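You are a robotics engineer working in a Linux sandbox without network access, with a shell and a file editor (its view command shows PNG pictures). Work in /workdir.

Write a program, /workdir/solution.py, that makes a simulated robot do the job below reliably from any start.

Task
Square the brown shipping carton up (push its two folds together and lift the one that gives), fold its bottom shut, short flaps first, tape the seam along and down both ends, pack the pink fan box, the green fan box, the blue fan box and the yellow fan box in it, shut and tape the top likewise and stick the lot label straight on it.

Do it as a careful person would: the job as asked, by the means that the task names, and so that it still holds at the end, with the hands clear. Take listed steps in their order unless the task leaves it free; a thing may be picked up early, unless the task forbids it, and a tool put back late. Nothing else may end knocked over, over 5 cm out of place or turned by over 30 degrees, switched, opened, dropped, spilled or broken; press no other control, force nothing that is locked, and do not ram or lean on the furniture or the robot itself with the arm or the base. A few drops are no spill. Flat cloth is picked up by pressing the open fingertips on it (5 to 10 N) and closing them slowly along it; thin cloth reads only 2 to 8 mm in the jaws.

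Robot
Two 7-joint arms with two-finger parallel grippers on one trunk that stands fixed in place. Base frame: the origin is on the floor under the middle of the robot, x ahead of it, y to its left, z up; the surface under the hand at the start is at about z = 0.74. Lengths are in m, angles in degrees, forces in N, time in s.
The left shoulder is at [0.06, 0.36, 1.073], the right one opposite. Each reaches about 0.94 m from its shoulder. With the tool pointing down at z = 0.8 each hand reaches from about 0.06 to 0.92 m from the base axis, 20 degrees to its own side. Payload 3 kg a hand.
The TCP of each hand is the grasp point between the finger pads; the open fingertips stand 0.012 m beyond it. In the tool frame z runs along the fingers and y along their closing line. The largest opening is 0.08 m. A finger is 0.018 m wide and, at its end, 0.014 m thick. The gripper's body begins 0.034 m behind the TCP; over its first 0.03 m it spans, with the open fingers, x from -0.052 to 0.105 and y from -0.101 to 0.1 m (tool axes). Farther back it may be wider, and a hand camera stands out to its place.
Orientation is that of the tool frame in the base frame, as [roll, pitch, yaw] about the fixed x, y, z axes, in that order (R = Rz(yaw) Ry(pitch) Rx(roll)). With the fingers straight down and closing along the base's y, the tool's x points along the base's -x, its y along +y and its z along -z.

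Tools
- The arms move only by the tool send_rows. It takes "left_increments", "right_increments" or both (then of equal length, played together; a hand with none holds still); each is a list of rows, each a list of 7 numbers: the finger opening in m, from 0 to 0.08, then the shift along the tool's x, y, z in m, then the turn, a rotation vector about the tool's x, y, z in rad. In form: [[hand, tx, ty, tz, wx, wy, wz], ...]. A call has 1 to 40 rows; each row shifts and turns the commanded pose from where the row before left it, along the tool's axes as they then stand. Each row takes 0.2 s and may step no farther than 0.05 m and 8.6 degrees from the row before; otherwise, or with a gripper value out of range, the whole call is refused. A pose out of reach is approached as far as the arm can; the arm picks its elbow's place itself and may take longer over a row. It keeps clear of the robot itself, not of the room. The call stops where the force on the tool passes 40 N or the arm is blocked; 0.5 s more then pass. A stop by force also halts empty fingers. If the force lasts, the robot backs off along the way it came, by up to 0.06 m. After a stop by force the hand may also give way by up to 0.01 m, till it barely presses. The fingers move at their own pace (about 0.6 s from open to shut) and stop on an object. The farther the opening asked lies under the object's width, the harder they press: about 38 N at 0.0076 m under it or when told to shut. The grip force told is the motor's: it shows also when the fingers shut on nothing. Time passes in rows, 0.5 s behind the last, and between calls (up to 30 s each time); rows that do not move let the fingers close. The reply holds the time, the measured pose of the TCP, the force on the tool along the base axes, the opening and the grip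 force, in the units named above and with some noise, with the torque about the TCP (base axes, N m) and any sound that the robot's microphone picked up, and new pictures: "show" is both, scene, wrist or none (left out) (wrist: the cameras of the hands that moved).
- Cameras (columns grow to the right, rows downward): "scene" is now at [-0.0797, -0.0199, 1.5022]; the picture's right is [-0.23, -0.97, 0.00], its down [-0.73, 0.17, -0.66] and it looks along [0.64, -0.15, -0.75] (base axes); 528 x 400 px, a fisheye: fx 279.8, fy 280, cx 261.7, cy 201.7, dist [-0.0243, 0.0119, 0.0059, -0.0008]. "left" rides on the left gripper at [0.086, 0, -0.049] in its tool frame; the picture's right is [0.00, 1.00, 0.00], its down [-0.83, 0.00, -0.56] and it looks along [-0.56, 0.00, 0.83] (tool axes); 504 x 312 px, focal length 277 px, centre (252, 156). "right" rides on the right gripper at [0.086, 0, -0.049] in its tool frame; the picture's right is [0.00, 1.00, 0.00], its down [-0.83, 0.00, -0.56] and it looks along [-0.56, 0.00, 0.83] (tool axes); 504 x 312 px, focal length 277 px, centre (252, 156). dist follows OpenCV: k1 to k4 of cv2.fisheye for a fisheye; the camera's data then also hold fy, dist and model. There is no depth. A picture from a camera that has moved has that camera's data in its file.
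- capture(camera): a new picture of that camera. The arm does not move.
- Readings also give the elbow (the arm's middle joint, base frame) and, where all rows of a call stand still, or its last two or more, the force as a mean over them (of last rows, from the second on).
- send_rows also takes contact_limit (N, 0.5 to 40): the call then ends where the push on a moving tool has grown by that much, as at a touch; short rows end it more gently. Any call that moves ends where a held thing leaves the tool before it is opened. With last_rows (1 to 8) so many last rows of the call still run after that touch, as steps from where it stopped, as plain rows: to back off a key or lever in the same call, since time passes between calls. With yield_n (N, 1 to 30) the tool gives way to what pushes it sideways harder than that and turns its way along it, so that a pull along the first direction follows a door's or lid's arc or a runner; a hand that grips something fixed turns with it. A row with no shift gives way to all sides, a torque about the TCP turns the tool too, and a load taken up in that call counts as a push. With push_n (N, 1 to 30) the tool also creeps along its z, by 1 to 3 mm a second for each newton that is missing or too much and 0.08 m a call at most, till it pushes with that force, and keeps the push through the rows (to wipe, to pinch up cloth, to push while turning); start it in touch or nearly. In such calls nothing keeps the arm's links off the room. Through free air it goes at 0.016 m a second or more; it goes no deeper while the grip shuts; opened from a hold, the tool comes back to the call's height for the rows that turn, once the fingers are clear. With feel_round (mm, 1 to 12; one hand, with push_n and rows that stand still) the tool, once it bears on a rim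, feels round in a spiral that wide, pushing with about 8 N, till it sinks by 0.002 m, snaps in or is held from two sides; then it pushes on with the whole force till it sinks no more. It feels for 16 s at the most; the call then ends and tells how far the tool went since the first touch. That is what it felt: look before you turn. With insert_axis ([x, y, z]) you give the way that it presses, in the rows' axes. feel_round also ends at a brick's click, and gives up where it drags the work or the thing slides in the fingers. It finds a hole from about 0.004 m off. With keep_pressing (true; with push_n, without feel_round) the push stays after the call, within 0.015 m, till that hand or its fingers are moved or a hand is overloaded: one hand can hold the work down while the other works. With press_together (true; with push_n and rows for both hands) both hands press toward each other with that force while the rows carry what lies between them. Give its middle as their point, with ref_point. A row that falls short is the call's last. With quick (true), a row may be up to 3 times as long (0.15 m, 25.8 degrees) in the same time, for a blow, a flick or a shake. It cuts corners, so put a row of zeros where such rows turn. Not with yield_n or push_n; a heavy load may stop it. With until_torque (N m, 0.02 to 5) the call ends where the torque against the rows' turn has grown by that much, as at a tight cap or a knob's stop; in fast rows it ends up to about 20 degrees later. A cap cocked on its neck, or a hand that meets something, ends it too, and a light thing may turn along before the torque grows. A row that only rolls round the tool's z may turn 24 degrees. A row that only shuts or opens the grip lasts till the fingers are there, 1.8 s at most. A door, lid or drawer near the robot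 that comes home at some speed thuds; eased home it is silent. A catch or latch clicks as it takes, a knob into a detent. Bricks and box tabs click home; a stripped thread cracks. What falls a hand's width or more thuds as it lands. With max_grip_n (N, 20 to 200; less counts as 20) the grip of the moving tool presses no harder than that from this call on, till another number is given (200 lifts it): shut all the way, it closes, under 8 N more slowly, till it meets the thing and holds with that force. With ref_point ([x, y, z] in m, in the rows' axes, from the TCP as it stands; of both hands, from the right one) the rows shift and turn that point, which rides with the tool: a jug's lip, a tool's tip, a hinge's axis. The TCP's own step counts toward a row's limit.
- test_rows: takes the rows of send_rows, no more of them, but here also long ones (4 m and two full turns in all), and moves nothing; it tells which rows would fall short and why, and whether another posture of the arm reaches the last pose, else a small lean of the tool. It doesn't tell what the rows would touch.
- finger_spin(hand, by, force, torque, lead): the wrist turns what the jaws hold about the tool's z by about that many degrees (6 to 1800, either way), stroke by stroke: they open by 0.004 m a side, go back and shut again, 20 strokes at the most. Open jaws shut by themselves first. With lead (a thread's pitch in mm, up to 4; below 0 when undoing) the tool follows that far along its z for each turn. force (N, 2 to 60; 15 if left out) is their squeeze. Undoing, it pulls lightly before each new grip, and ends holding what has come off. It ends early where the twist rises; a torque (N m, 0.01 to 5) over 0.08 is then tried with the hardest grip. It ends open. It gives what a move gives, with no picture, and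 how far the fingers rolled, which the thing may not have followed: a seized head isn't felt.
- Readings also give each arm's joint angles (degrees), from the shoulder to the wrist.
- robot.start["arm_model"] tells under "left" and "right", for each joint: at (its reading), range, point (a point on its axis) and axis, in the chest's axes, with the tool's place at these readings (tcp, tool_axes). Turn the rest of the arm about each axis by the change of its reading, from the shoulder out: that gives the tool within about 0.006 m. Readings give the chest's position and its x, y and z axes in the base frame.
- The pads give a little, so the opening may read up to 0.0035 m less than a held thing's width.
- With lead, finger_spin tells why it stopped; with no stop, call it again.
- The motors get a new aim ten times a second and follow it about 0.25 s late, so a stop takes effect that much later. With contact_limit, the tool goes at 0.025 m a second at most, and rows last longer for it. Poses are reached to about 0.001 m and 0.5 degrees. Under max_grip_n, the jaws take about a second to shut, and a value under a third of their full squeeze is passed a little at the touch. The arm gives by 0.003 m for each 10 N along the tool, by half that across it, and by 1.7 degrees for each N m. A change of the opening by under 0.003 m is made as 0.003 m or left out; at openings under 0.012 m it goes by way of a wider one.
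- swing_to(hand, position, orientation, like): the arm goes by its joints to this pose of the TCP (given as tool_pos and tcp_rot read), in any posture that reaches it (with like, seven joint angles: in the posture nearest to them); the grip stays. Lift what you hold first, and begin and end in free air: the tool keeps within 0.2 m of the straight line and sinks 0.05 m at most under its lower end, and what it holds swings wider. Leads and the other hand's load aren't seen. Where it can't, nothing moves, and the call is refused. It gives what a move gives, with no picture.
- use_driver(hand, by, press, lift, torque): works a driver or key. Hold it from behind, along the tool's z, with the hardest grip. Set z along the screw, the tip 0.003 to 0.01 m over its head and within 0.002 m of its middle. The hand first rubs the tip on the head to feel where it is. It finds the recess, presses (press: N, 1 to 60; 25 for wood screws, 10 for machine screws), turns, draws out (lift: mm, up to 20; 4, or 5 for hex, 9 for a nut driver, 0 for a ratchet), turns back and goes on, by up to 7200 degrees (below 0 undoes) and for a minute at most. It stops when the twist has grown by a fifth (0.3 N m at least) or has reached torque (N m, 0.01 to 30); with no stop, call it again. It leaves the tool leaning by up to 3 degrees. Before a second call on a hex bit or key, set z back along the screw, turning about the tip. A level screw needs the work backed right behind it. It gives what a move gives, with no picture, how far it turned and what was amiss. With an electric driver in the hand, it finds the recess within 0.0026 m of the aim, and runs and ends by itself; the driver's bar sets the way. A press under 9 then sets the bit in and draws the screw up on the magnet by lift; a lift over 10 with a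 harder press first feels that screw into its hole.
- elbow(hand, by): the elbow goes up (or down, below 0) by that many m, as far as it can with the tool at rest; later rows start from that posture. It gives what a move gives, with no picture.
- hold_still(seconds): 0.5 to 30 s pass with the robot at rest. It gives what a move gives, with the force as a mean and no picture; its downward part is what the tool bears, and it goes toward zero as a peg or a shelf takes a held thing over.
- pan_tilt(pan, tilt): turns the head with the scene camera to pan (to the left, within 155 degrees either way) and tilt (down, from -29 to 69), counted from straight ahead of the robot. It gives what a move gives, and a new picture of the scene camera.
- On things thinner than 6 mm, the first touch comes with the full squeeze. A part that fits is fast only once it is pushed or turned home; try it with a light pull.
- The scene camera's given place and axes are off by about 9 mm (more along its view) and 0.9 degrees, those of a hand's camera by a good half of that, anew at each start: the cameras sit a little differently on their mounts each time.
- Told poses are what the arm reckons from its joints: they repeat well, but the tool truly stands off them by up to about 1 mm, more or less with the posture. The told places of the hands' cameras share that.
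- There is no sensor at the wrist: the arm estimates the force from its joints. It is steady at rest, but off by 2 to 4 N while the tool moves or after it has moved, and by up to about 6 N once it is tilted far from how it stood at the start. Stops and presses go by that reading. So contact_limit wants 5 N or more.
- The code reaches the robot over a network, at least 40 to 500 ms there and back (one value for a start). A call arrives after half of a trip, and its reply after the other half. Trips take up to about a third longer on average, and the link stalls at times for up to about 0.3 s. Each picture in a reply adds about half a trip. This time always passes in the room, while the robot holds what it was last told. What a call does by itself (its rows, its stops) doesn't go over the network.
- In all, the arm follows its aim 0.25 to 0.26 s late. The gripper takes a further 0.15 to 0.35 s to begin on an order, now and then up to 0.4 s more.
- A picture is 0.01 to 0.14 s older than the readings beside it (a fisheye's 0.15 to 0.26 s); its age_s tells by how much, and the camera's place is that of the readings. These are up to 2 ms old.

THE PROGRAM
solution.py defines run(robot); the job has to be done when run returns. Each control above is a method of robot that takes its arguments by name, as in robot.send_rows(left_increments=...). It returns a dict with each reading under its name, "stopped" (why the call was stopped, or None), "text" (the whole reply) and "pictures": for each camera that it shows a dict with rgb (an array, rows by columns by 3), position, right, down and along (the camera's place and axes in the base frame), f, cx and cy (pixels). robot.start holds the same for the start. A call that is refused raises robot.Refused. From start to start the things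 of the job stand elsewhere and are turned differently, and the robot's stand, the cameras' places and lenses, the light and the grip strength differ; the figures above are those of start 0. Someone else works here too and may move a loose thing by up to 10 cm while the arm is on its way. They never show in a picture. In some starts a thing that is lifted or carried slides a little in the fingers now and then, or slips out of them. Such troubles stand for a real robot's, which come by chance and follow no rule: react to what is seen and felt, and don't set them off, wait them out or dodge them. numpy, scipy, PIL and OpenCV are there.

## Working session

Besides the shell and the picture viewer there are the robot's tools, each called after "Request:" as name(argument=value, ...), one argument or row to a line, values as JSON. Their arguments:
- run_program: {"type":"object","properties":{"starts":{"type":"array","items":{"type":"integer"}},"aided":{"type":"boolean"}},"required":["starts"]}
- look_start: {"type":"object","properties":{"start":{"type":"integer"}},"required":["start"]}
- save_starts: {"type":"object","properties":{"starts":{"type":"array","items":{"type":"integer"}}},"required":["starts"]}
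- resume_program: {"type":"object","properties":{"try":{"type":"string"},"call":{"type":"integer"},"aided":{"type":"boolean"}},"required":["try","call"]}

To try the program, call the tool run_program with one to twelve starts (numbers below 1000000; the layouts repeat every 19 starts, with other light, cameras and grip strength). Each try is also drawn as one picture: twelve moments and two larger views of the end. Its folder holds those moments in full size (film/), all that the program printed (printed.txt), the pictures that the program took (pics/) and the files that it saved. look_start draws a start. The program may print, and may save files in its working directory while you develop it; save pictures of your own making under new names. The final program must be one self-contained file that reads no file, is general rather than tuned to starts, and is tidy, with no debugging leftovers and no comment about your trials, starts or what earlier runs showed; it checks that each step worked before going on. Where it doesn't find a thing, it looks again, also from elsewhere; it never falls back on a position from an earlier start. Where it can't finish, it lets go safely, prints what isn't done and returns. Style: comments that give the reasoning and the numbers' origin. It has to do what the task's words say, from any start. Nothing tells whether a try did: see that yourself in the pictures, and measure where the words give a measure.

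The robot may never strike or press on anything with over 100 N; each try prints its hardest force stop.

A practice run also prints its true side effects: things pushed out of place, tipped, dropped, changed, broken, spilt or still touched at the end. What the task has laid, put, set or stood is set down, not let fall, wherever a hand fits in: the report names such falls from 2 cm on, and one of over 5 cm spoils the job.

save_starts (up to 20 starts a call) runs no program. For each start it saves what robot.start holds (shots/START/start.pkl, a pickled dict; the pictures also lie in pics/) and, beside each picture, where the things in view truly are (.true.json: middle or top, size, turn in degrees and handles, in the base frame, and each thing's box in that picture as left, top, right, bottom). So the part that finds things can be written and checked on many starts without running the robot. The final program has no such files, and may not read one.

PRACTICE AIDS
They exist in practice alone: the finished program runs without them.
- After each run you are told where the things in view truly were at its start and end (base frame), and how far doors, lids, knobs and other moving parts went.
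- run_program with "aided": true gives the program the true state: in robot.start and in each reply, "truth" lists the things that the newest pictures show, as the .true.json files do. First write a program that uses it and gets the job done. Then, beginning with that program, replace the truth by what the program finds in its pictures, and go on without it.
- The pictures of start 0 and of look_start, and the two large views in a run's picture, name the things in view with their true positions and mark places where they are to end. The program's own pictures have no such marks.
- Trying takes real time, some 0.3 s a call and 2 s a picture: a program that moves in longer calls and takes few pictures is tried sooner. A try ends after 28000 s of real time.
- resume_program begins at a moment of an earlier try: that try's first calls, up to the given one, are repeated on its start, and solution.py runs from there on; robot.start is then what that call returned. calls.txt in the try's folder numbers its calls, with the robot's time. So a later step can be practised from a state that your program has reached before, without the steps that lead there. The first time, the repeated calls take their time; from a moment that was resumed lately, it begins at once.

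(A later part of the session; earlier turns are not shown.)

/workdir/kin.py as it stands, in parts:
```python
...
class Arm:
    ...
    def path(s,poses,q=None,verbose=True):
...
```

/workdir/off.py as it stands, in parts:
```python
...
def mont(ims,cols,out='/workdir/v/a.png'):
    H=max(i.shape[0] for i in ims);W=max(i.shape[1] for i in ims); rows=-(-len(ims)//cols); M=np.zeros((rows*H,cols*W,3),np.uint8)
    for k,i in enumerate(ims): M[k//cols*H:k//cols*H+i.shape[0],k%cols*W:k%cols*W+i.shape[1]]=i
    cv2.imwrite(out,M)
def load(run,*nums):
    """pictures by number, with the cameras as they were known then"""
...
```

View /workdir/runs/144_start1000/film.png

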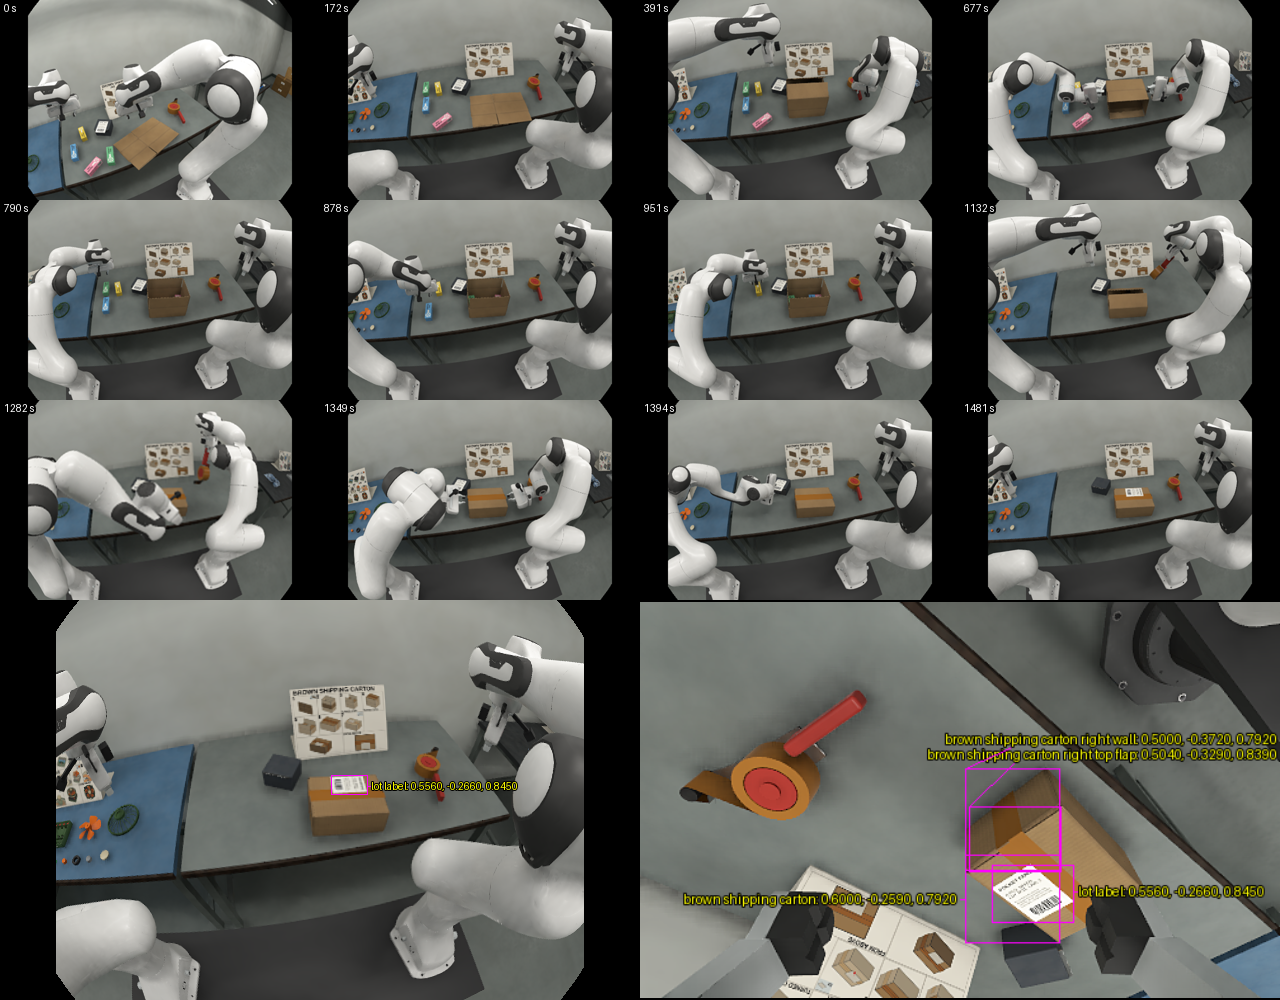

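```bash
cd /workdir; cat > chk.py <<'E'
import sys
from off import *
run=sys.argv[1]
ds=sorted(glob.glob(f'runs/{run}_start*'))
for cam in ('left','right'):
    ims=[]
    for d in ds:
        f=sorted(glob.glob(f'{d}/pics/*_{cam}.png'))[-1]
        im=cv2.imread(f); cv2.putText(im,d[-4:]+' '+f.split('/')[-1],(3,14),0,0.5,(0,255,255),1); ims.append(im)
    mont(ims,3,f'/workdir/v/{cam}.png')
ims=[]
for d in ds:
    im=cv2.imread(d+'/film.png')[600:,640:]; im=cv2.resize(im,None,fx=.8,fy=.8,interpolation=cv2.INTER_AREA); cv2.putText(im,d[-4:],(3,14),0,0.5,(0,255,255),1); ims.append(im)
mont(ims,3,'/workdir/v/end.png')
E
python3 chk.py 144; grep -n "def packed" -A32 solution.py; cat runs/144_start1000/pics/010_left.json 2>/dev/null | head -c 600; ls runs/144_start1000/pics | tail -6
```

```text
2507:    def packed(self):
2508-        """The colours that the left hand sees inside the carton, from above it."""
2509-        self.fly(left=inside(self.carton, 1.02, 0, opening=0.08))
2510-        picture = self.rig.picture("left")
2511-        floor = grid(self.carton, np.arange(-0.115, 0.116, 0.005), np.arange(-0.08, 0.081, 0.005), 0.785)
2512-        # A box's top covers 230 of these points; print and shadows take up to half of them.
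2513-        return [colour for colour in BOX_COLOURS if picture.sample(picture.mask(colour) * picture.clear, floor).sum() > 40]
2514-
2515-    def pack(self, colour):
2516-        """The first two boxes go to the ends, the others between them."""
2517-        for _ in range(7):
2518-            if self.offered == colour and colour in self.packed():  # it may have got there in spite of trouble
2519-                self.boxes.pop(colour, None)
2520-                return self.measure()
2521-            self.fetch()
2522-            self.locate_boxes()
2523-            try:
2524-                grip = self.pick_box(colour, lambda spot: plan_grip(spot, PACKING_GRIPS, self.blocks_around(colour)))
2525-                self.offered = colour
2526-                self.lay_in(colour, grip, *PLACES[-len(self.boxes)])
2527-            except NoRoom:
2528-                self.move_box(colour, rims(self.carton_shape().quads()))
2529-            except Dropped:
2530-                self.put_back = None
2531-        raise Trouble(f"the {colour} fan box could not be packed")
2532-
2533-    def lay_in(self, colour, grip, side, along, pushed_to):
2534-        rig = self.rig
2535-
2536-        def at(z, along, roll=0, opening=0.0, across=0.027):
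2537-            return inside(self.carton, z, side * along, across, side * roll, opening)
2538-
2539-        self.carry_box(at(0.99, 0))
{"position": [0.8044, 0.1267, 1.1383], "right": [0.1756, -0.9845, 0.0042], "down": [-0.8143, -0.1428, 0.5627], "along": [-0.5533, -0.1023, -0.8267], "f": 276.8, "cx": 252.0, "cy": 156.0, "age_s": 0.028}711_scene.json
711_scene.png
712_left.json
712_left.png
713_right.json
713_right.png
```

View /workdir/v/left.png

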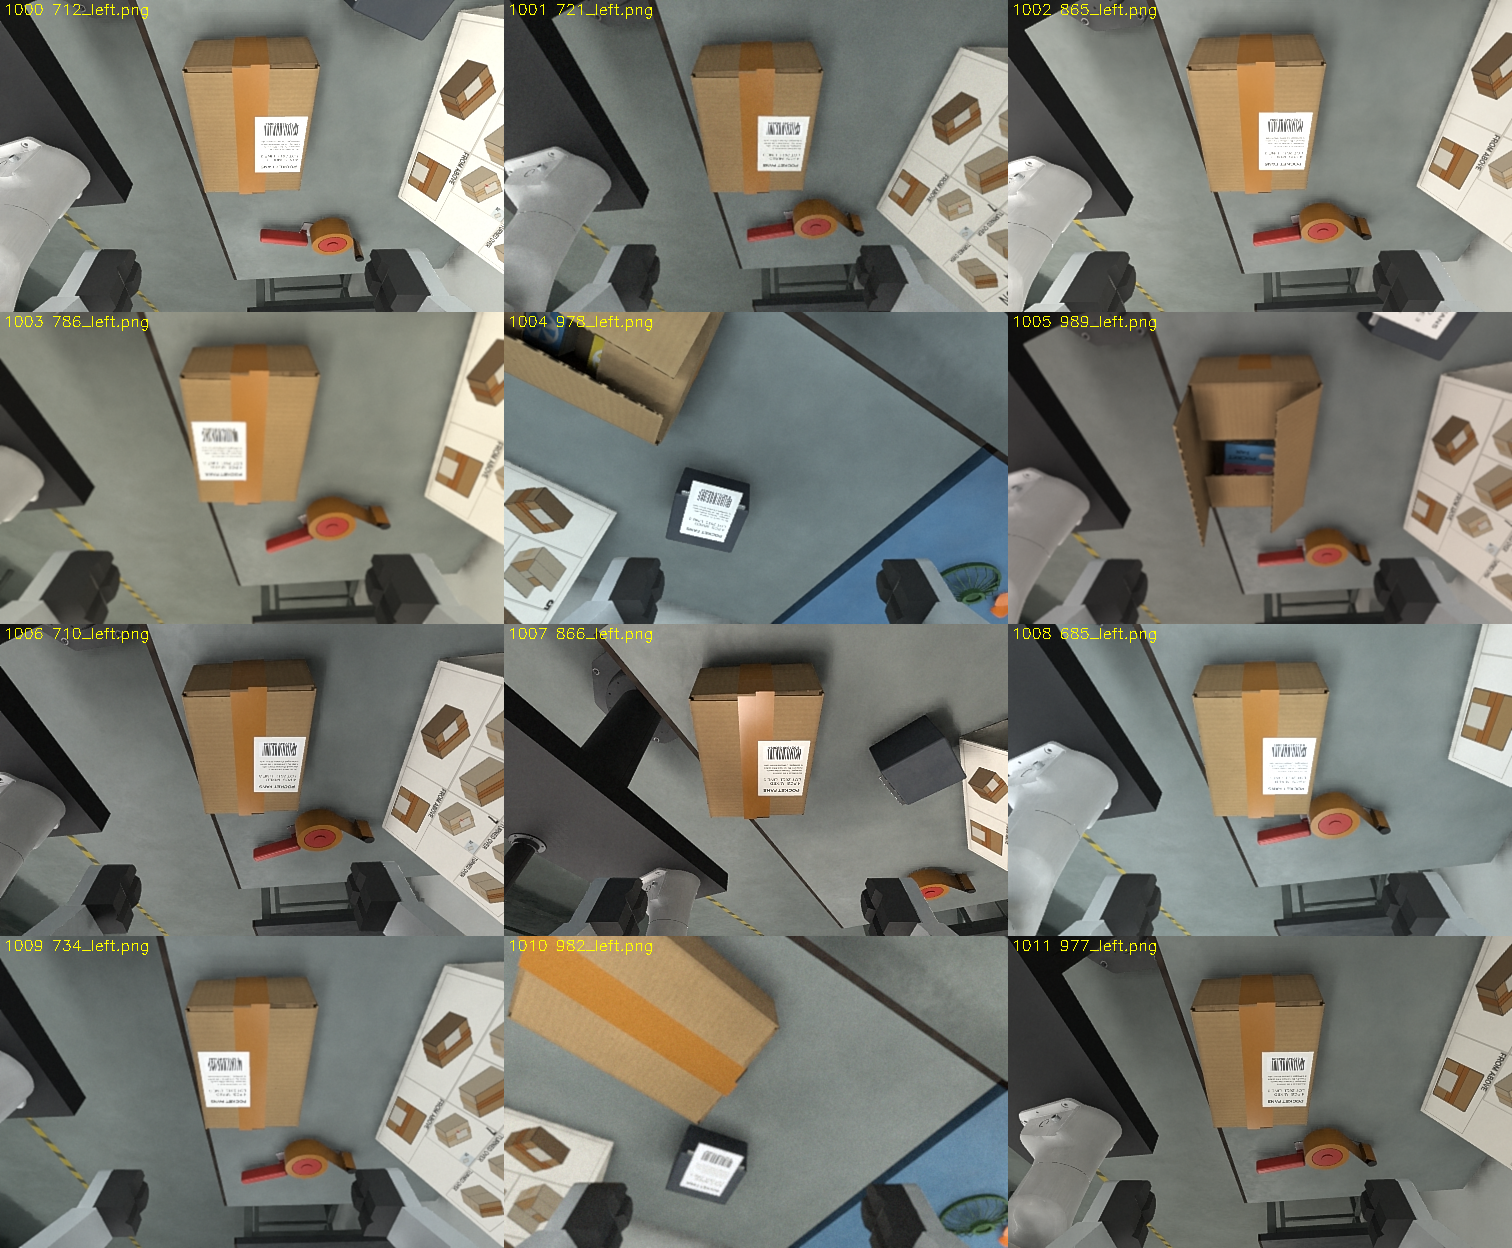

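View /workdir/v/right.png

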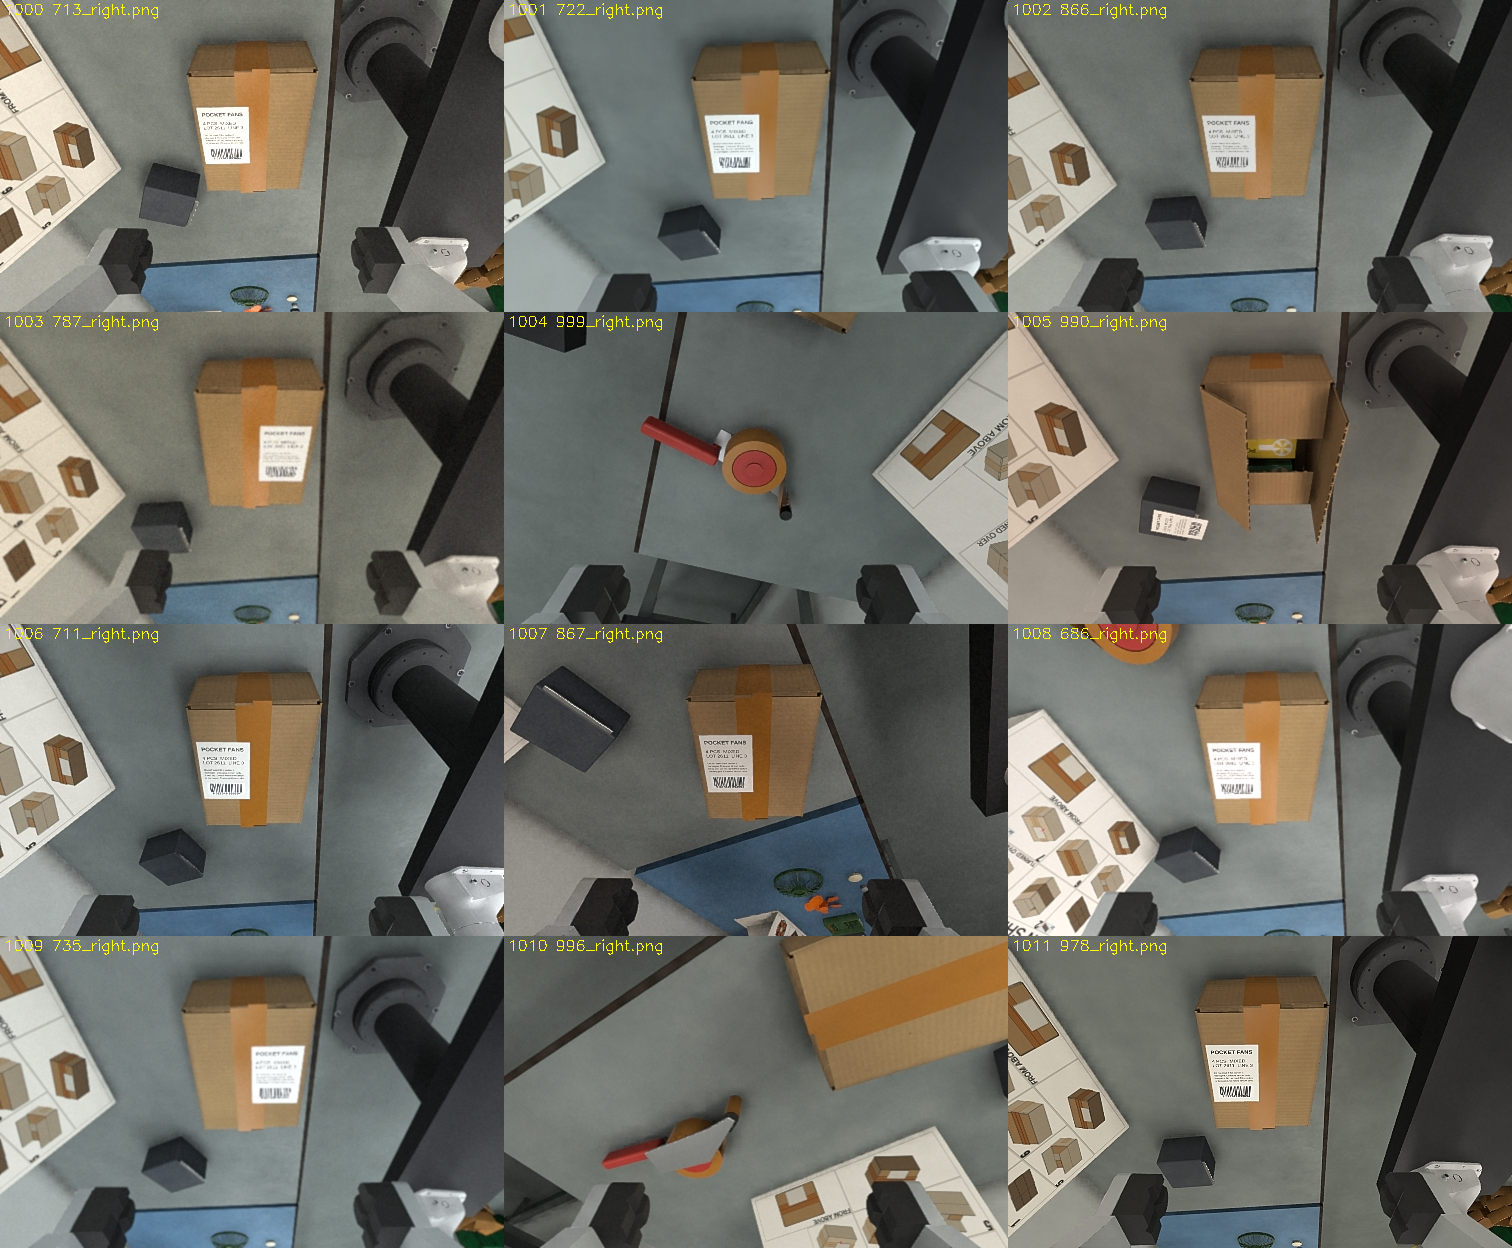

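```bash
cd /workdir; cat > chk.py <<'E'
import sys,os
from off import *
run=sys.argv[1]
ds=sorted(glob.glob(f'runs/{run}_start*'))
num=lambda f:int(os.path.basename(f).split('_')[0])
def tile(d,f):
    im=cv2.imread(f); cv2.putText(im,d[-4:]+' '+f.split('/')[-1],(3,14),0,0.5,(0,255,255),1); return im
ims=[]
for cam in ('left','right'):
    for d in ds:
        if d[-4:] in sys.argv[2:]:
            ims.append(tile(d,sorted(glob.glob(f'{d}/pics/*_{cam}.png'),key=num)[-1]))
mont(ims,3)
E
python3 chk.py 144 1004 1005 1010; grep -n "def steps" -A32 solution.py; grep -n "self.packed()" -B6 -A6 solution.py | sed -n '14,60p'; grep -n "def inside" -A10 solution.py; head -5 runs/144_start1000/calls.txt
```

```text
2661:    def steps(self):
2662-        return [("look at the table", self.survey), ("square the carton up", self.square_up),
2663-                ("stand it bottom up", partial(self.turn, TURNS[0])), ("fold the short bottom flaps", self.fold_short_flaps),
2664-                ("fold the long bottom flaps", self.fold_long_flaps), ("tape the bottom", self.tape),
2665-                ("lay it on its side", partial(self.turn, TURNS[1])), ("stand it upright", partial(self.turn, TURNS[2])),
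2666-                *[(f"pack the {colour} fan box", partial(self.pack, colour)) for colour in BOX_COLOURS],
2667-                ("fold the short top flaps", self.fold_short_top_flaps), ("fold the long top flaps", self.fold_long_top_flaps),
2668-                ("tape the top", self.tape), ("stick the label on", self.stick_label),
2669-                ("clear the hands", partial(self.park, *HANDS))]
2670-
2671-
2672-def run(robot):
2673-    job = Job(robot)
2674-    steps = job.steps()
2675-    for i, (_, step) in enumerate(steps):
2676-        try:
2677-            job.attempt(step)
2678-        except Trouble as trouble:
2679-            print(f"Stopped because {trouble}. Not done: " + "; ".join(name for name, _ in steps[i:]) + ".")
2680-            return
310:    def inside(self, rim):
311-        """The pixels inside a closed line of points."""
312-        return cv2.fillPoly(np.zeros_like(self.clear), [np.int32(self.project(rim))], 1)
313-
314-    def sample(self, image, points):
315-        return pixels(image, self.project(points))
316-
317-
318-def pixels(image, uv):
319-    flat = np.float32(uv).reshape(-1, uv.shape[-2], 2)
320-    return cv2.remap(np.float32(image), flat, None, cv2.INTER_LINEAR).reshape(uv.shape[:-1])
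--
1038:def inside(spot, z, along, across=0.027, roll=0, opening=None):
1039-    """Fingers down, closing along the seam. At 0.027 across, camera and body just fit between the long flaps."""
1040-    middle, e, f = axes(spot, z)
1041-    return Pose(middle + e * along + f * across, frame(leaning(e, roll), -f), opening)
1042-
1043-
1044-def on_short_flap(side, spot, inward, height):
1045-    """The back of the inner finger, 0.054 from the TCP, inside and above a short bottom flap's hinge."""
1046-    return inside(spot, LEVELS[BOTTOM_UP][0] + height + 0.012, side * (HINGE_ALONG - inward + 0.054), opening=0.08)
1047-
1048-
1 1.4 s pan_tilt
2 2.6 s send_rows
3 5.3 s swing_to
4 8.3 s swing_to
5 9.2 s send_rows
```

View /workdir/v/a.png

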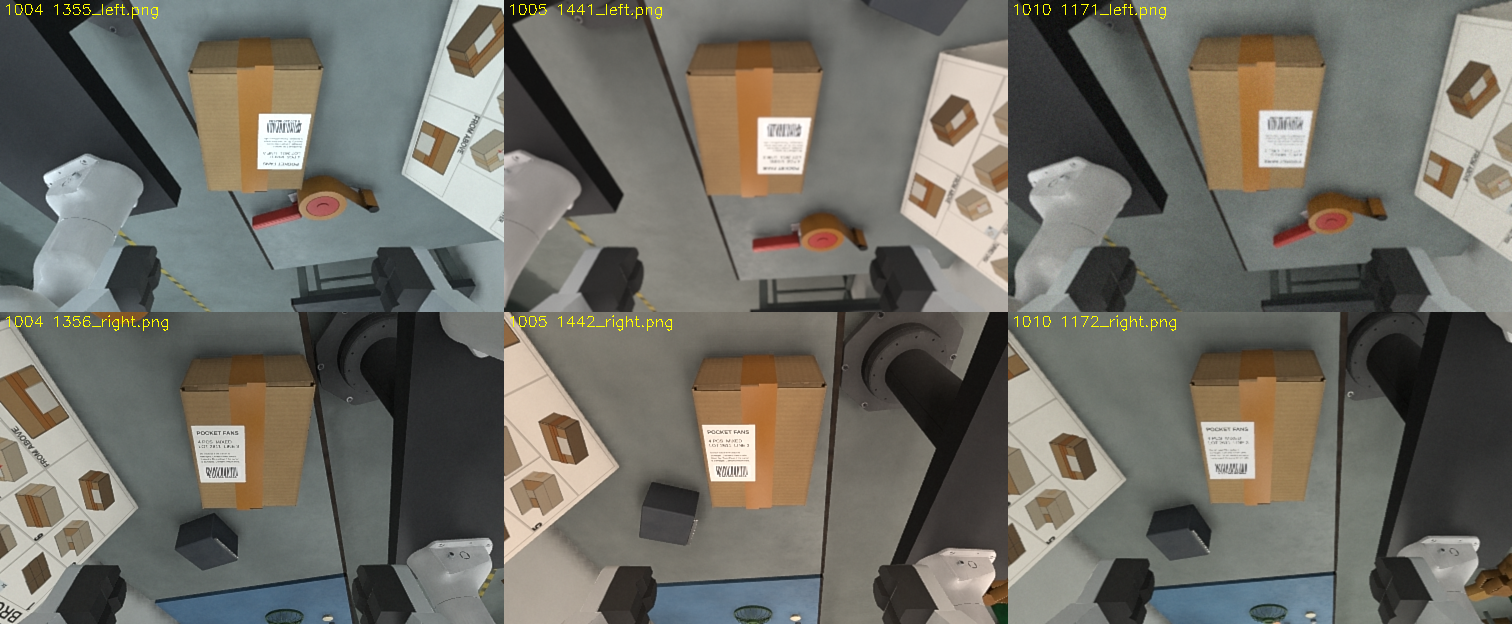

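```bash
cd /workdir; cat > chk2.py <<'E'
import sys,os
from off import *
run=sys.argv[1]
ds=sorted(glob.glob(f'runs/{run}_start*'))
num=lambda f:int(os.path.basename(f).split('_')[0])
def tile(d,f):
    im=cv2.imread(f); cv2.putText(im,d[-4:]+' '+f.split('/')[-1],(3,14),0,0.5,(0,255,255),1); return im
ims=[]
for d in ds:
    c=[]
    for f in sorted(glob.glob(f'{d}/pics/*_left.png'),key=num):
        j=f[:-3]+'json'
        if not os.path.exists(j): continue
        j=json.load(open(j))
        if abs(j['position'][2]-1.069)<0.012 and abs(j['along'][2]+0.83)<0.03 and j['position'][1]<0.0: c.append(f)
    print(d[-4:],[num(f) for f in c])
    ims.append(tile(d,c[-1]))
mont(ims,3,'/workdir/v/b.png')
E
python3 chk2.py 144; sed -n '2533,2660p' solution.py
```

```text
1000 [378, 418, 469, 505]
1001 [391, 431, 470, 535]
1002 [546, 585, 624, 652, 680]
1003 [402, 441, 468, 500, 549, 577]
1004 [633, 672, 731, 766]
1005 [833, 872, 911, 966]
1006 [382, 422, 461, 497]
1007 [380, 419, 459, 515]
1008 [357, 397, 437, 472]
1009 [378, 429, 469, 525]
1010 [346, 406, 445, 472, 500]
1011 [376, 416, 455, 491]
    def lay_in(self, colour, grip, side, along, pushed_to):
        rig = self.rig

        def at(z, along, roll=0, opening=0.0, across=0.027):
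            return inside(self.carton, z, side * along, across, side * roll, opening)

        self.carry_box(at(0.99, 0))
        box = carried(colour, FAN_BOX, rig.pose("left"), box_holding, (grip[1], grip[3], 0), (0.01, 0.005, 8))
        fit([box], [rig.picture("left")])
        # Box and hand share the 0.17 between the long walls only if it is held 0.009 to 0.045 beyond its middle.
        if found(box) and not (0.011 < box.values[0] < 0.043 and abs(box.values[2]) < 12):
            return self.put_back()
        # The hand's body is nearly as long as the carton, so it gets off the middle only by leaning.
        rig.move(left=[at(z, 0.014, 13) for z in (0.88, 0.84)], step=0.012)
        for along in (along, along - 0.006):  # a finger that lands on a packed box tries again nearer to the middle
            with contextlib.suppress(Touched):
                rig.move(left=[at(0.825, along, 13), at(0.783, along, 13)], step=0.005, contact_limit=10)
            if rig.pose("left").position[2] < 0.798:
                break
        rig.move(left=rig.pose("left").opened(0))  # this takes the wrist off a flap that it may have come to rest on
        rig.grip("left", 0.058)
        self.put_back = None
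        rig.move(left=[at(0.815, along - 0.005, 13, 0.058), at(0.83, 0, 0, 0.058)], step=0.008)
        if pushed_to:  # the fingers go down shut beside the box and push it by opening
            opening = min(0.08, 2 * pushed_to)
            first, last = along - 0.039, pushed_to - 0.014 - opening / 2
            rig.grip("left", 0)
            with contextlib.suppress(Touched):
                rig.move(left=[at(0.82, first), at(0.777, first, across=0.024)], step=0.005, contact_limit=10)
                shares = *np.linspace(0.1, 1, 10), 1, 1
                rig.move(left=[at(0.777, first + (last - first) * share, 0, opening * share, 0.024) for share in shares], loose=True)
            rig.move(left=at(0.8, last - 0.006, 0, opening - 0.01), step=0.01, loose=True)
        rig.move(left=at(1.0, 0, 0, None), step=0.03)

    # ------------------------------------------------------------ the label

    def sight_label(self):
        """Looks at the label from where the left hand is, and tells if it lies where it was thought to."""
        spot, label = self.label, lying("white", LABEL, self.label)
        seen = self.refit(label, "left", "scene")
        self.label = aligned((label if seen else self.locate("the label", find_label)).spot, spot)
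        return seen and apart(self.label, spot) < 0.012

    def peel_label(self):
        """Sets the carton aside if need be, pinches the label's loose end and peels it off the feeder."""
        rig = self.rig
        for go in range(1, 7):
            self.park("right")
            self.fly(left=within_reach("left", gaze(np.append(self.label[:2], LABEL_Z), self.label[2], 0.34, 15)))
            if not self.sight_label():
                continue
            self.label_across, goal, tilt = plan_labelling(self.carton, self.label, self.table, self.fixed_blocks(), go)
            if apart(goal, self.carton) > 0.015:
                self.carry_carton(goal, tilt)
                continue
            before = peeling(self.label, -0.035, 0.04)
            self.fly(left=[before.moved(Z * 0.12), before.moved(Z * 0.03)])
            if self.sight_label():
                break
        else:
            raise Trouble("the label does not stay in its place")
        rig.move(left=[peeling(self.label, pulled, 0.04) for pulled in (-0.035, 0)], step=0.005, contact_limit=16)
        rig.grip("left", 0)
        rig.move(left=[within_reach("left", peeling(self.label, pulled)) for pulled in (0.02, 0.06, 0.115)], step=0.004)
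        self.label_on = "hand"
        rig.move(left=within_reach("left", rig.aim["left"].moved(Z * 0.06 - heading(self.label[2]) * 0.03)), step=0.01)

    def place_for_label(self):
        return shifted(self.carton, 0, self.label_across)

    def lay_label(self):
        """The left hand lays the hanging end on and pays the label out; the right one holds that end down."""
        rig, lay, dab = self.rig, partial(laying, self.place_for_label()), partial(dabbing, self.place_for_label())
        self.park("left")
        left_behind = lying("white", LABEL, self.label)
        fit([left_behind], [rig.picture("scene")])
        if found(left_behind):
            self.label_on = "feeder"
            raise Trouble("the label has stayed on the feeder")
        self.fly(left=lay(0, 0.181), right=dab(-0.1, 0.1))
        self.confirm()
        rig.move(left=lay(0, 0.096), step=0.02)
        # The fingertips stay 0.099, the label's free length, from where its end has come down.
        way = (-0.0105, 0.0874), (-0.001, 0.076), (0.007, 0.0655), (0.0145, 0.055), (0.021, 0.045), (0.026, 0.032), (0.031, 0.028)
        rig.move(left=[lay(*key) for key in way], step=0.004)
        rig.move(right=[dab(-0.08, 0.04), dab(-0.052, 0.012)], step=0.02)
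        rig.move(right=[dab(-0.052, -0.003), dab(-0.052, 0.005), dab(-0.03, 0.005), dab(-0.03, -0.003)], step=0.002)
        rig.grip("left", 0.014)
        self.label_on = "carton"
        rig.move(left=[lay(0.055, 0.028, 0.014), lay(0.09, 0.03, 0.014)], step=0.003)
        rig.move(left=lay(0.2, 0.15, 0.014))

    def stick_label(self):
        rig = self.rig
        if self.label_on == "feeder":
            self.peel_label()
        dab = partial(dabbing, self.place_for_label(), lean=10)  # more upright, so that the hand's camera clears the carton
        if self.label_on == "hand":
            self.lay_label()
        else:
            self.fly(right=dab(-0.03, 0.03))
        for along in (-0.01, 0.01, 0.03, 0.045):
            rig.move(right=[rig.aim["right"].moved(Z * 0.012), dab(along, 0.009)], step=0.008)
            rig.move(right=dab(along, -0.003), step=0.002)
        self.measure()
        label = lying("white", LABEL + Z * (LEVELS[UPRIGHT][2] - LABEL_Z), self.place_for_label())
        fit([label], self.pictures)
        if not found(label) or abs(label.spot[2] - self.carton[2]) > 5:
            raise Trouble("the label does not lie straight on the carton")

    def attempt(self, step):
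        """Does a step; after trouble the hands let go, the carton is looked at anew and the step is begun again.

        It is given up at the fourth trouble. A slip comes by chance and is no sign of a hopeless step, so it counts a third.
        """
        thirds = 0
        while True:
            try:
                if thirds and self.carton is not None:
                    self.measure()
                return step()
            except Trouble as trouble:
                self.let_go()
                thirds += 1 if isinstance(trouble, Dropped) else 3
                if thirds >= 12:
                    raise
                print(f"Trying again because {trouble}.")
```

View /workdir/v/b.png

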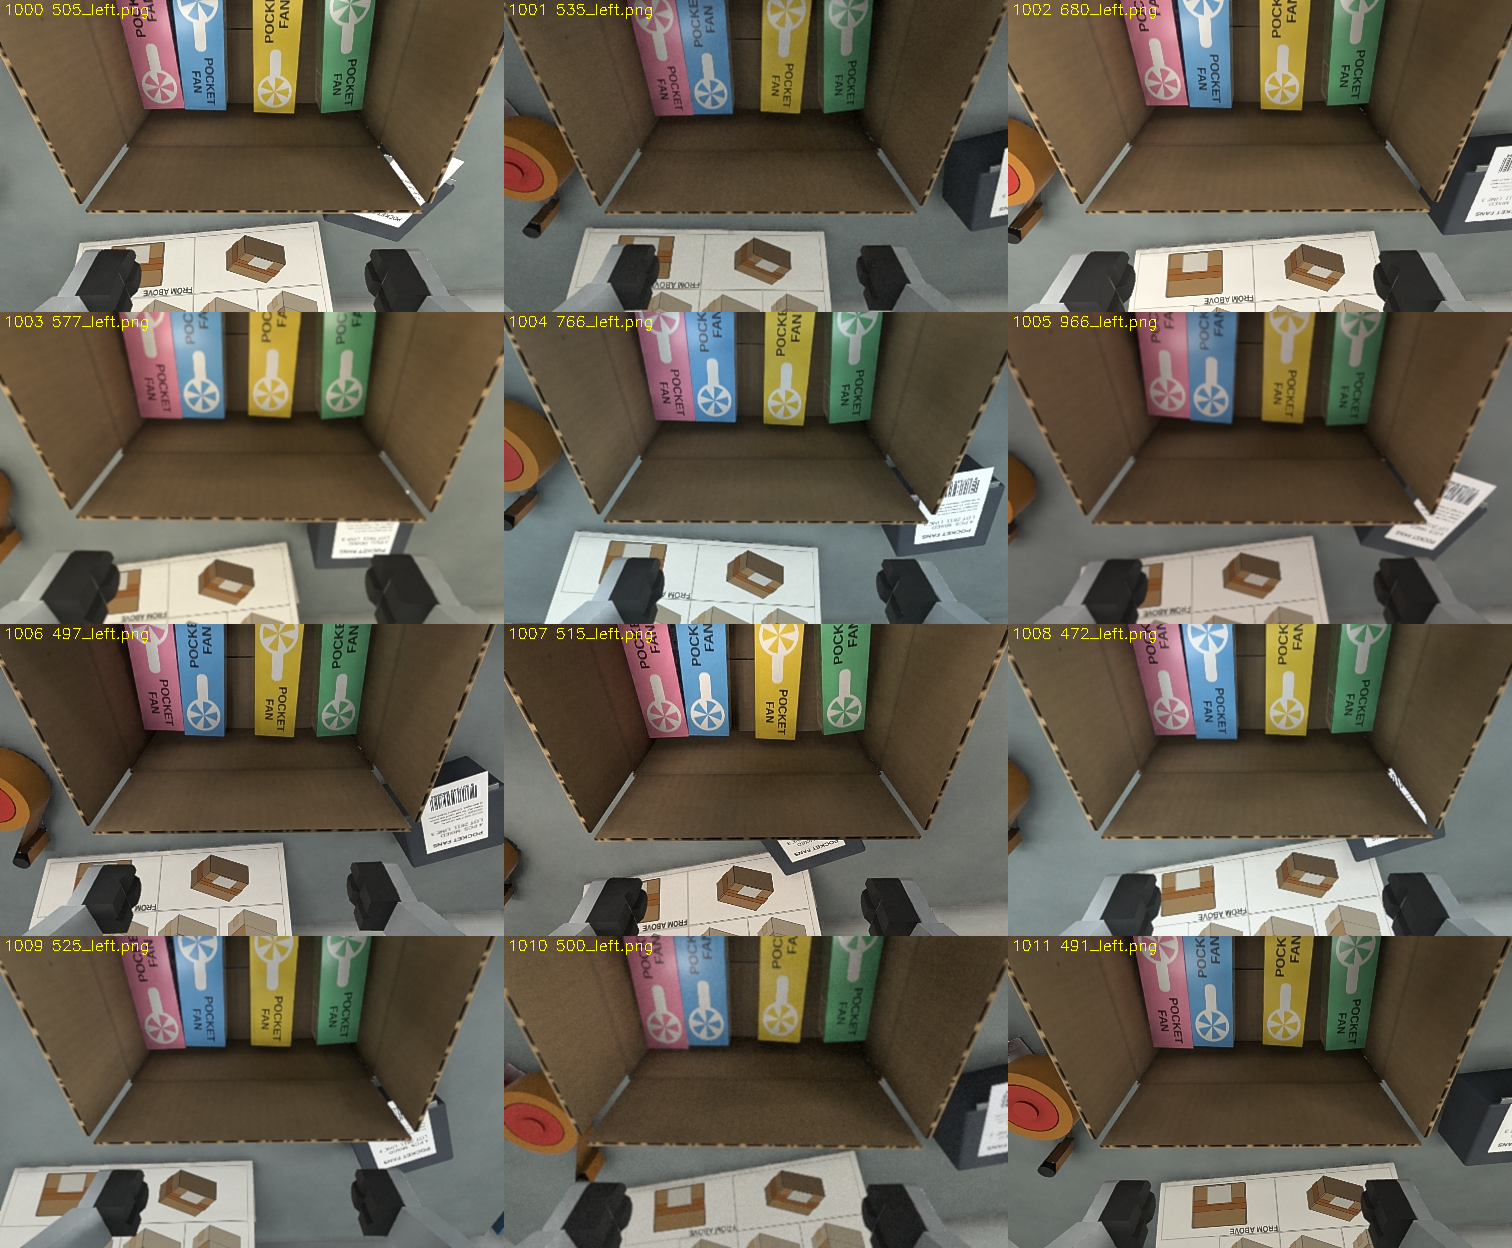

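```bash
cd /workdir; grep -n "def plan_labelling" -A48 solution.py; grep -n "def carry_carton" -A40 solution.py; cat runs/144_start1007/printed.txt; ls runs/144_start1007/pics | grep png | sort -n | tail -90 | tr '\n' ' '
```

```text
1503:def plan_labelling(carton, label, table, blocks, patience):
1504-    """The flap for the label, the nearest spot at which the shut carton lets the hand come at the feeder, and the tilt to carry
1505-    it with. A carry may fall short, so leaving the carton where it is scores `patience` times as much.
1506-    """
1507-    def rated(candidate):
1508-        return (score * (patience if candidate[1] is carton else 1) for score in scores(*candidate))
1509-
1510-    def scores(across, spot, tilt):
1511-        lay, dab = partial(laying, shifted(spot, 0, across)), partial(dabbing, shifted(spot, 0, across))
1512-        yield (depth_on(table, spot) - 0.085) / 0.02
1513-        yield from ratings([("left", peeling(label, pulled, 0.04)) for pulled in (-0.035, 0)], [carton_block(spot, UPRIGHT, 0.845)], 0.04)
1514-        yield from ratings([("left", lay(-0.011, 0.181)), ("left", lay(-0.011, 0.087)), ("left", lay(0.09, 0.03)), ("left", lay(0.2, 0.15)),
1515-                           ("right", dab(-0.052, 0)), ("right", dab(0.056, 0, 10))], blocks)
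1516-        if spot is not carton:
1517-            yield from carrying_ratings(carton, spot, UPRIGHT, tilt, blocks)
1518-
1519-    candidates = itertools.product(LABEL_ACROSS, [carton, *carrying_spots(carton, table)], CARRYING_TILTS)
1520-    return best_of(candidates, rated, "labelling the carton")
1521-
1522-
1523-def grip_ratings(box, grip, blocks):
1524-    pose = on_box(box, grip)
1525-    yield from ratings([("left", pose), ("left", pose.raised(0.92))], blocks + [box_block(box)], 0.008)
1526-    yield gap(rims(place(FAN_BOX, box) + Z * 0.05), blocks) / 0.002  # it may lie under the label
1527-
1528-
1529-def plan_grip(box, grips, blocks):
1530-    return best_of(grips, lambda grip: grip_ratings(box, grip, blocks), "the fingers at a fan box", least=0.45)
1531-
1532-
1533-def plan_shove(hand, thing, pushes, outcome, gap_to_it, blocks):
1534-    """For a thing that the fingers cannot get round: their pose beside it, and their way that pushes it to a better place.
1535-
1536-    A push is a point of the thing, in the base frame, and the thing's frame afterwards; `outcome` has the ratings of that.
1537-    """
1538-    def beside(point, shift):
1539-        """The hand comes down 0.008 from the thing, with both fingers abreast or, where it is narrow, one behind the other."""
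1540-        for lean, yaw in itertools.product((0, 20, -20, 40, -40), (0, 180, 90, -90)):
1541-            pose = tip_at(point, down(bearing(shift) + yaw, lean), 0.0 if yaw % 180 else 0.024, EDGE * np.sign(lean))
1542-            while min(gap_to_it(hand_spheres(*pose.moved(Z * up))) for up in (0, 0.04)) < 0.008:
1543-                pose = pose.moved(-0.004 * unit(shift))
1544-            yield pose, shift + 0.01 * unit(shift)
1545-
1546-    def rated(candidate):
1547-        pose, shift, score = candidate
1548-        yield score
1549-        yield from ratings([(hand, pose.moved(way)) for way in (0, Z * 0.05, shift / 2, shift)], blocks, 0.008)
1550-
1551-    scored = [(min(1, *outcome(moved)), point, moved.carrying((point - thing.position) @ thing.R) - point) for point, moved in pushes]
2146:    def carry_carton(self, goal, tilt):
2147-        """On its taped bottom the carton slides; on the edges of its flaps it has to be lifted."""
2148-        start, height, up = self.carton, carrying_height(self.stance), 0 if self.stance == UPRIGHT else 0.03
2149-        self.clasp(axes(start, height)[0], 0, tilt)
2150-        for spot, lift, step in ((start, up, 0.008), (goal, up, 0.006), (goal, 0, 0.003)):
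2151-            self.rig.move(**both(at_end, (axes(spot, height + lift)[0], spot[2], 0, CLASPED, tilt)), step=step, turn=2)
2152-        self.carton = goal
2153-        self.unclasp(axes(goal, height)[0], tilt)
2154-
2155-    def fetch(self):
2156-        """The arms have room to work on the carton only near the work spot, so one that has strayed is carried back."""
2157-        if apart(self.carton, self.work) > STRAY:
2158-            blocks = self.fixed_blocks() + [box_block(spot) for spot in self.boxes.values()]
2159-            self.carry_carton(self.work, plan_tilt(self.carton, self.work, self.stance, blocks))
2160-
2161-    # ------------------------------------------------------------ flaps
2162-
2163-    def fold_short_flaps(self):
2164-        """A flap springs back by about 49 degrees, so each is held at 136, deep in the empty carton."""
2165-        def keys(*pairs):
2166-            return both(on_short_flap, *[(self.carton, *pair) for pair in pairs])
2167-
2168-        self.fetch()
2169-        self.fly(**keys((-0.02, 0.17), (-0.015, 0.1)))
2170-        self.confirm()
2171-        self.rig.move(**keys((-0.015, 0.07), (0, 0.07), (0.025, 0.063), (0.045, 0.048), (0.057, 0.025), (0.06, 0.002)), step=0.008)
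2172-        deep = (0.06, -0.03), (0.05, -0.033), (0.042, -0.036), (0.036, -0.038)
2173-        self.rig.move(**keys(*deep), step=0.004)
2174-        self.rig.wait(12)
2175-        self.rig.move(**keys(*deep[-2::-1], (0.06, 0.01)), step=0.006)
2176-        self.rig.move(**keys((0.06, 0.06), (0.03, 0.15)))
2177-        self.flaps = (85, 0, 85, 0)
2178-        self.measure()
2179-        if min(self.flaps[::2]) < 40:  # between the upright long flaps a lying one shows little of its angle
2180-            raise Trouble("a short flap has not stayed down")
2181-
2182-    def long_flap_path(self, side, *keys):
2183-        return [on_long_flap(side, self.carton, self.stance, *key) for key in keys]
2184-
2185-    def reach_long_flaps(self, angles):
2186-        """Each hand comes from its own end. The right one goes on to its flap, and the left one's way there is given.
Trying again because the label does not stay in its place.
Trying again because the label does not stay in its place.
521_left.png 522_right.png 526_scene.png 537_scene.png 538_left.png 539_right.png 555_scene.png 556_left.png 557_right.png 563_right.png 564_scene.png 566_right.png 567_scene.png 577_left.png 579_scene.png 587_left.png 588_right.png 598_right.png 608_left.png 610_scene.png 619_left.png 620_right.png 637_left.png 646_right.png 647_scene.png 652_scene.png 653_left.png 654_right.png 659_left.png 660_scene.png 664_left.png 665_scene.png 669_scene.png 672_left.png 678_left.png 679_scene.png 683_left.png 684_scene.png 688_scene.png 691_left.png 697_left.png 698_scene.png 702_left.png 703_scene.png 707_scene.png 710_left.png 717_scene.png 718_left.png 719_right.png 724_left.png 725_scene.png 729_left.png 730_scene.png 734_scene.png 737_left.png 743_left.png 744_scene.png 748_left.png 749_scene.png 753_scene.png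 756_left.png 762_left.png 763_scene.png 767_left.png 768_scene.png 772_scene.png 775_left.png 782_scene.png 783_left.png 784_right.png 789_left.png 790_scene.png 794_left.png 795_scene.png 799_scene.png 802_left.png 803_scene.png 808_scene.png 820_scene.png 821_left.png 822_right.png 827_left.png 828_scene.png 832_left.png 833_scene.png 841_scene.png 845_scene.png 865_scene.png 866_left.png 867_right.png 
```

```bash
cd /workdir; python3 - <<'E'
from off import *
d='runs/144_start1007/pics/'
ims=[]
for n in '659_left 660_scene 664_left 665_scene 669_scene 672_left 794_left 802_left 803_scene 827_left 832_left 833_scene'.split():
    im=cv2.imread(d+n+'.png'); cv2.putText(im,n,(3,14),0,0.5,(0,255,255),1); ims.append(im)
mont(ims,3)
E
grep -n "def refit" -A22 solution.py; grep -n "    def locate(" -A28 solution.py; grep -n "^def found" -A12 solution.py; grep -n "^def find_label" -A25 solution.py; grep -n "^def peeling" -A12 solution.py
```

```text
1856:    def refit(self, thing, *cameras, steps=(0.02, 0.02, 10), variants=((),)):
1857-        """Fits a thing to new pictures. Someone may have moved it by 0.1 m, so the search starts all round."""
1858-        self.pictures = [self.rig.picture(name) for name in cameras]
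1859-        shifts = (0, -0.04, 0.04, -0.08, 0.08)
1860-        guesses = [(*shifted(thing.spot, along, left), *more) for along in shifts for left in shifts for more in variants]
1861-        rim = table_rim(self.table) if thing.colour in BOX_COLOURS else None  # the floor may have a box's colour
1862-        search(thing, self.pictures, guesses, steps, rim=rim)
1863-        fit([thing], self.pictures)
1864-        return found(thing)
1865-
1866-    def still_there(self, thing, *cameras):
1867-        """From close up a camera sees so little of a thing that a search would slide along it, so it is only fitted."""
1868-        fit([thing], [self.rig.picture(name) for name in cameras], (0.01, 0.005, 0.003))
1869-        return found(thing)
1870-
1871-    def survey(self):
1872-        """Finds everything, and learns how the cameras sit on their mounts from seeing it all from many sides."""
1873-        self.rig.call("pan_tilt", pan=-12, tilt=48)
1874-        pictures = list(self.outlooks())
1875-        for share in (0.15, 0.5):  # till the head camera's error is known, shapes fit badly and may be 0.05 off
1876-            self.table = find_table(pictures[0])
1877-            carton = self.locate("the flat carton", find_flat_carton, pictures, share)
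1878-            gun, label = self.locate("the tape gun", find_gun, pictures), self.locate("the label", find_label, pictures)
1839:    def locate(self, what, finder, pictures=(), share=0.5):
1840-        """Searches the whole table for a thing, in the given pictures and then in new ones."""
1841-        for picture in itertools.chain(pictures, self.outlooks()):
1842-            with contextlib.suppress(Trouble):
1843-                thing = finder(picture, self.table)
1844-                fit([thing], [picture])
1845-                if found(thing, share):
1846-                    self.park(*HANDS)
1847-                    return thing
1848-        raise Trouble(f"{what} was not found")
1849-
1850-    def locate_box(self, colour, pictures=()):
1851-        """Of a box's two headings, the one nearer to ahead suits the wrist's last joint."""
1852-        box = self.locate(f"the {colour} fan box", partial(find_box, colour), pictures)
1853-        box.values[2] = wrap(box.values[2] + 10, 180) - 10
1854-        return box
1855-
1856-    def refit(self, thing, *cameras, steps=(0.02, 0.02, 10), variants=((),)):
1857-        """Fits a thing to new pictures. Someone may have moved it by 0.1 m, so the search starts all round."""
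1858-        self.pictures = [self.rig.picture(name) for name in cameras]
1859-        shifts = (0, -0.04, 0.04, -0.08, 0.08)
1860-        guesses = [(*shifted(thing.spot, along, left), *more) for along in shifts for left in shifts for more in variants]
1861-        rim = table_rim(self.table) if thing.colour in BOX_COLOURS else None  # the floor may have a box's colour
1862-        search(thing, self.pictures, guesses, steps, rim=rim)
1863-        fit([thing], self.pictures)
1864-        return found(thing)
1865-
1866-    def still_there(self, thing, *cameras):
1867-        """From close up a camera sees so little of a thing that a search would slide along it, so it is only fitted."""
1733:def found(thing, share=0.5):
1734-    """A rightly placed shape finds edges under 0.7 to 1 of its outline, a wrong one under far less."""
1735-    return thing.match > share and thing.evidence >= 12
1736-
1737-
1738-class Job:
1739-    def __init__(self, robot):
1740-        self.rig = Rig(robot)
1741-        self.table = self.carton = self.gun = self.label = self.leaflet = self.work = None  # spots
1742-        self.boxes, self.offered = {}, None  # the spots of the fan boxes on the table, and the last one taken to the carton
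1743-        self.stance, self.skew, self.flaps = None, 0, OPEN  # the flat carton has no stance
1744-        self.pictures = []  # those of the latest look
1745-        self.gun_home, self.gun_out, self.hold = None, False, NOMINAL_HOLD  # it is out from being lifted till it is back home
848:def find_label(picture, table):
849-    """The white label is told from other white things by the dark feeder that it lies on."""
850-    inner = np.array([*place([0.05, -0.03, 0], table)[:2], table[2]])
851-    feeder = find(lying("dark", FEEDER), picture, inner, 0.012, 0.79, range(0, 360, 30), depth=0.5)
852-    middle = place([0.03, 0, 0], feeder.spot)
853-    near = middle + Z * LABEL_Z + [heading(a) * 0.11 for a in range(0, 360, 20)]
854-    labels = [lying("white", LABEL) for _ in range(4)]
855-    for label, angle in zip(labels, (0, 45, 90, -45)):  # a crosswise shape covers nearly as much white, so the edges decide
856-        search(label, [picture], [(middle[0] + dx, middle[1], angle) for dx in (-0.03, 0)], steps=(0.01, 0.01, 8), rim=near)
857-        fit([label], [picture])
858-    label = max(labels, key=lambda label: label.match)
859-    label.values[2] = wrap(label.values[2], 180)  # a feeder offers the loose end to the worker
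860-    return label
861-
862-
863-def find_leaflet(picture, table):
864-    leaflet = lying("white", LEAFLET)
865-    board = cv2.morphologyEx(np.uint8(picture.mask("white")), cv2.MORPH_CLOSE, np.ones((11, 11), np.uint8))
866-    guesses = grid(table, np.arange(0.3, 0.6, 0.05), np.arange(-1.1, -0.1, 0.06), 0).reshape(-1, 3) + [0, 0, table[2]]
867-    search(leaflet, [picture], guesses, steps=(0.02, 0.02, 4), mask=board)
868-    return leaflet
869-
870-
871-def find_flat_carton(picture, table):
872-    return find(lying("card", FLAT_CARTON), picture, table, 0.11, 0.75, range(0, 180, 15), depth=0.45)
873-
1228:def peeling(label, pulled, opening=0.0):
1229-    """Pinches the label 0.015 in from its loose end and peels it at 50 degrees; `pulled` is below 0 on the way in."""
1230-    middle, u, _ = axes(label, LABEL_Z + 0.006)
1231-    way = u if pulled < 0 else u * (1 - cosd(50)) + Z * sind(50)
1232-    return with_label(middle - u * (LABEL_HALF[0] - 0.015) + way * pulled, u, 36 + min(6, max(0, pulled * 400)), opening)
1233-
1234-
1235-LABEL_ACROSS = (-0.043, 0.043)  # the middles of the top flaps; the leaflet shows the label on the far one
1236-
1237-
1238-def laying(place_for_label, along, height, opening=0.0):
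1239-    middle, e, _ = axes(place_for_label, LEVELS[UPRIGHT][2] + height)
1240-    return with_label(middle + e * along, -e, 55, opening)
```

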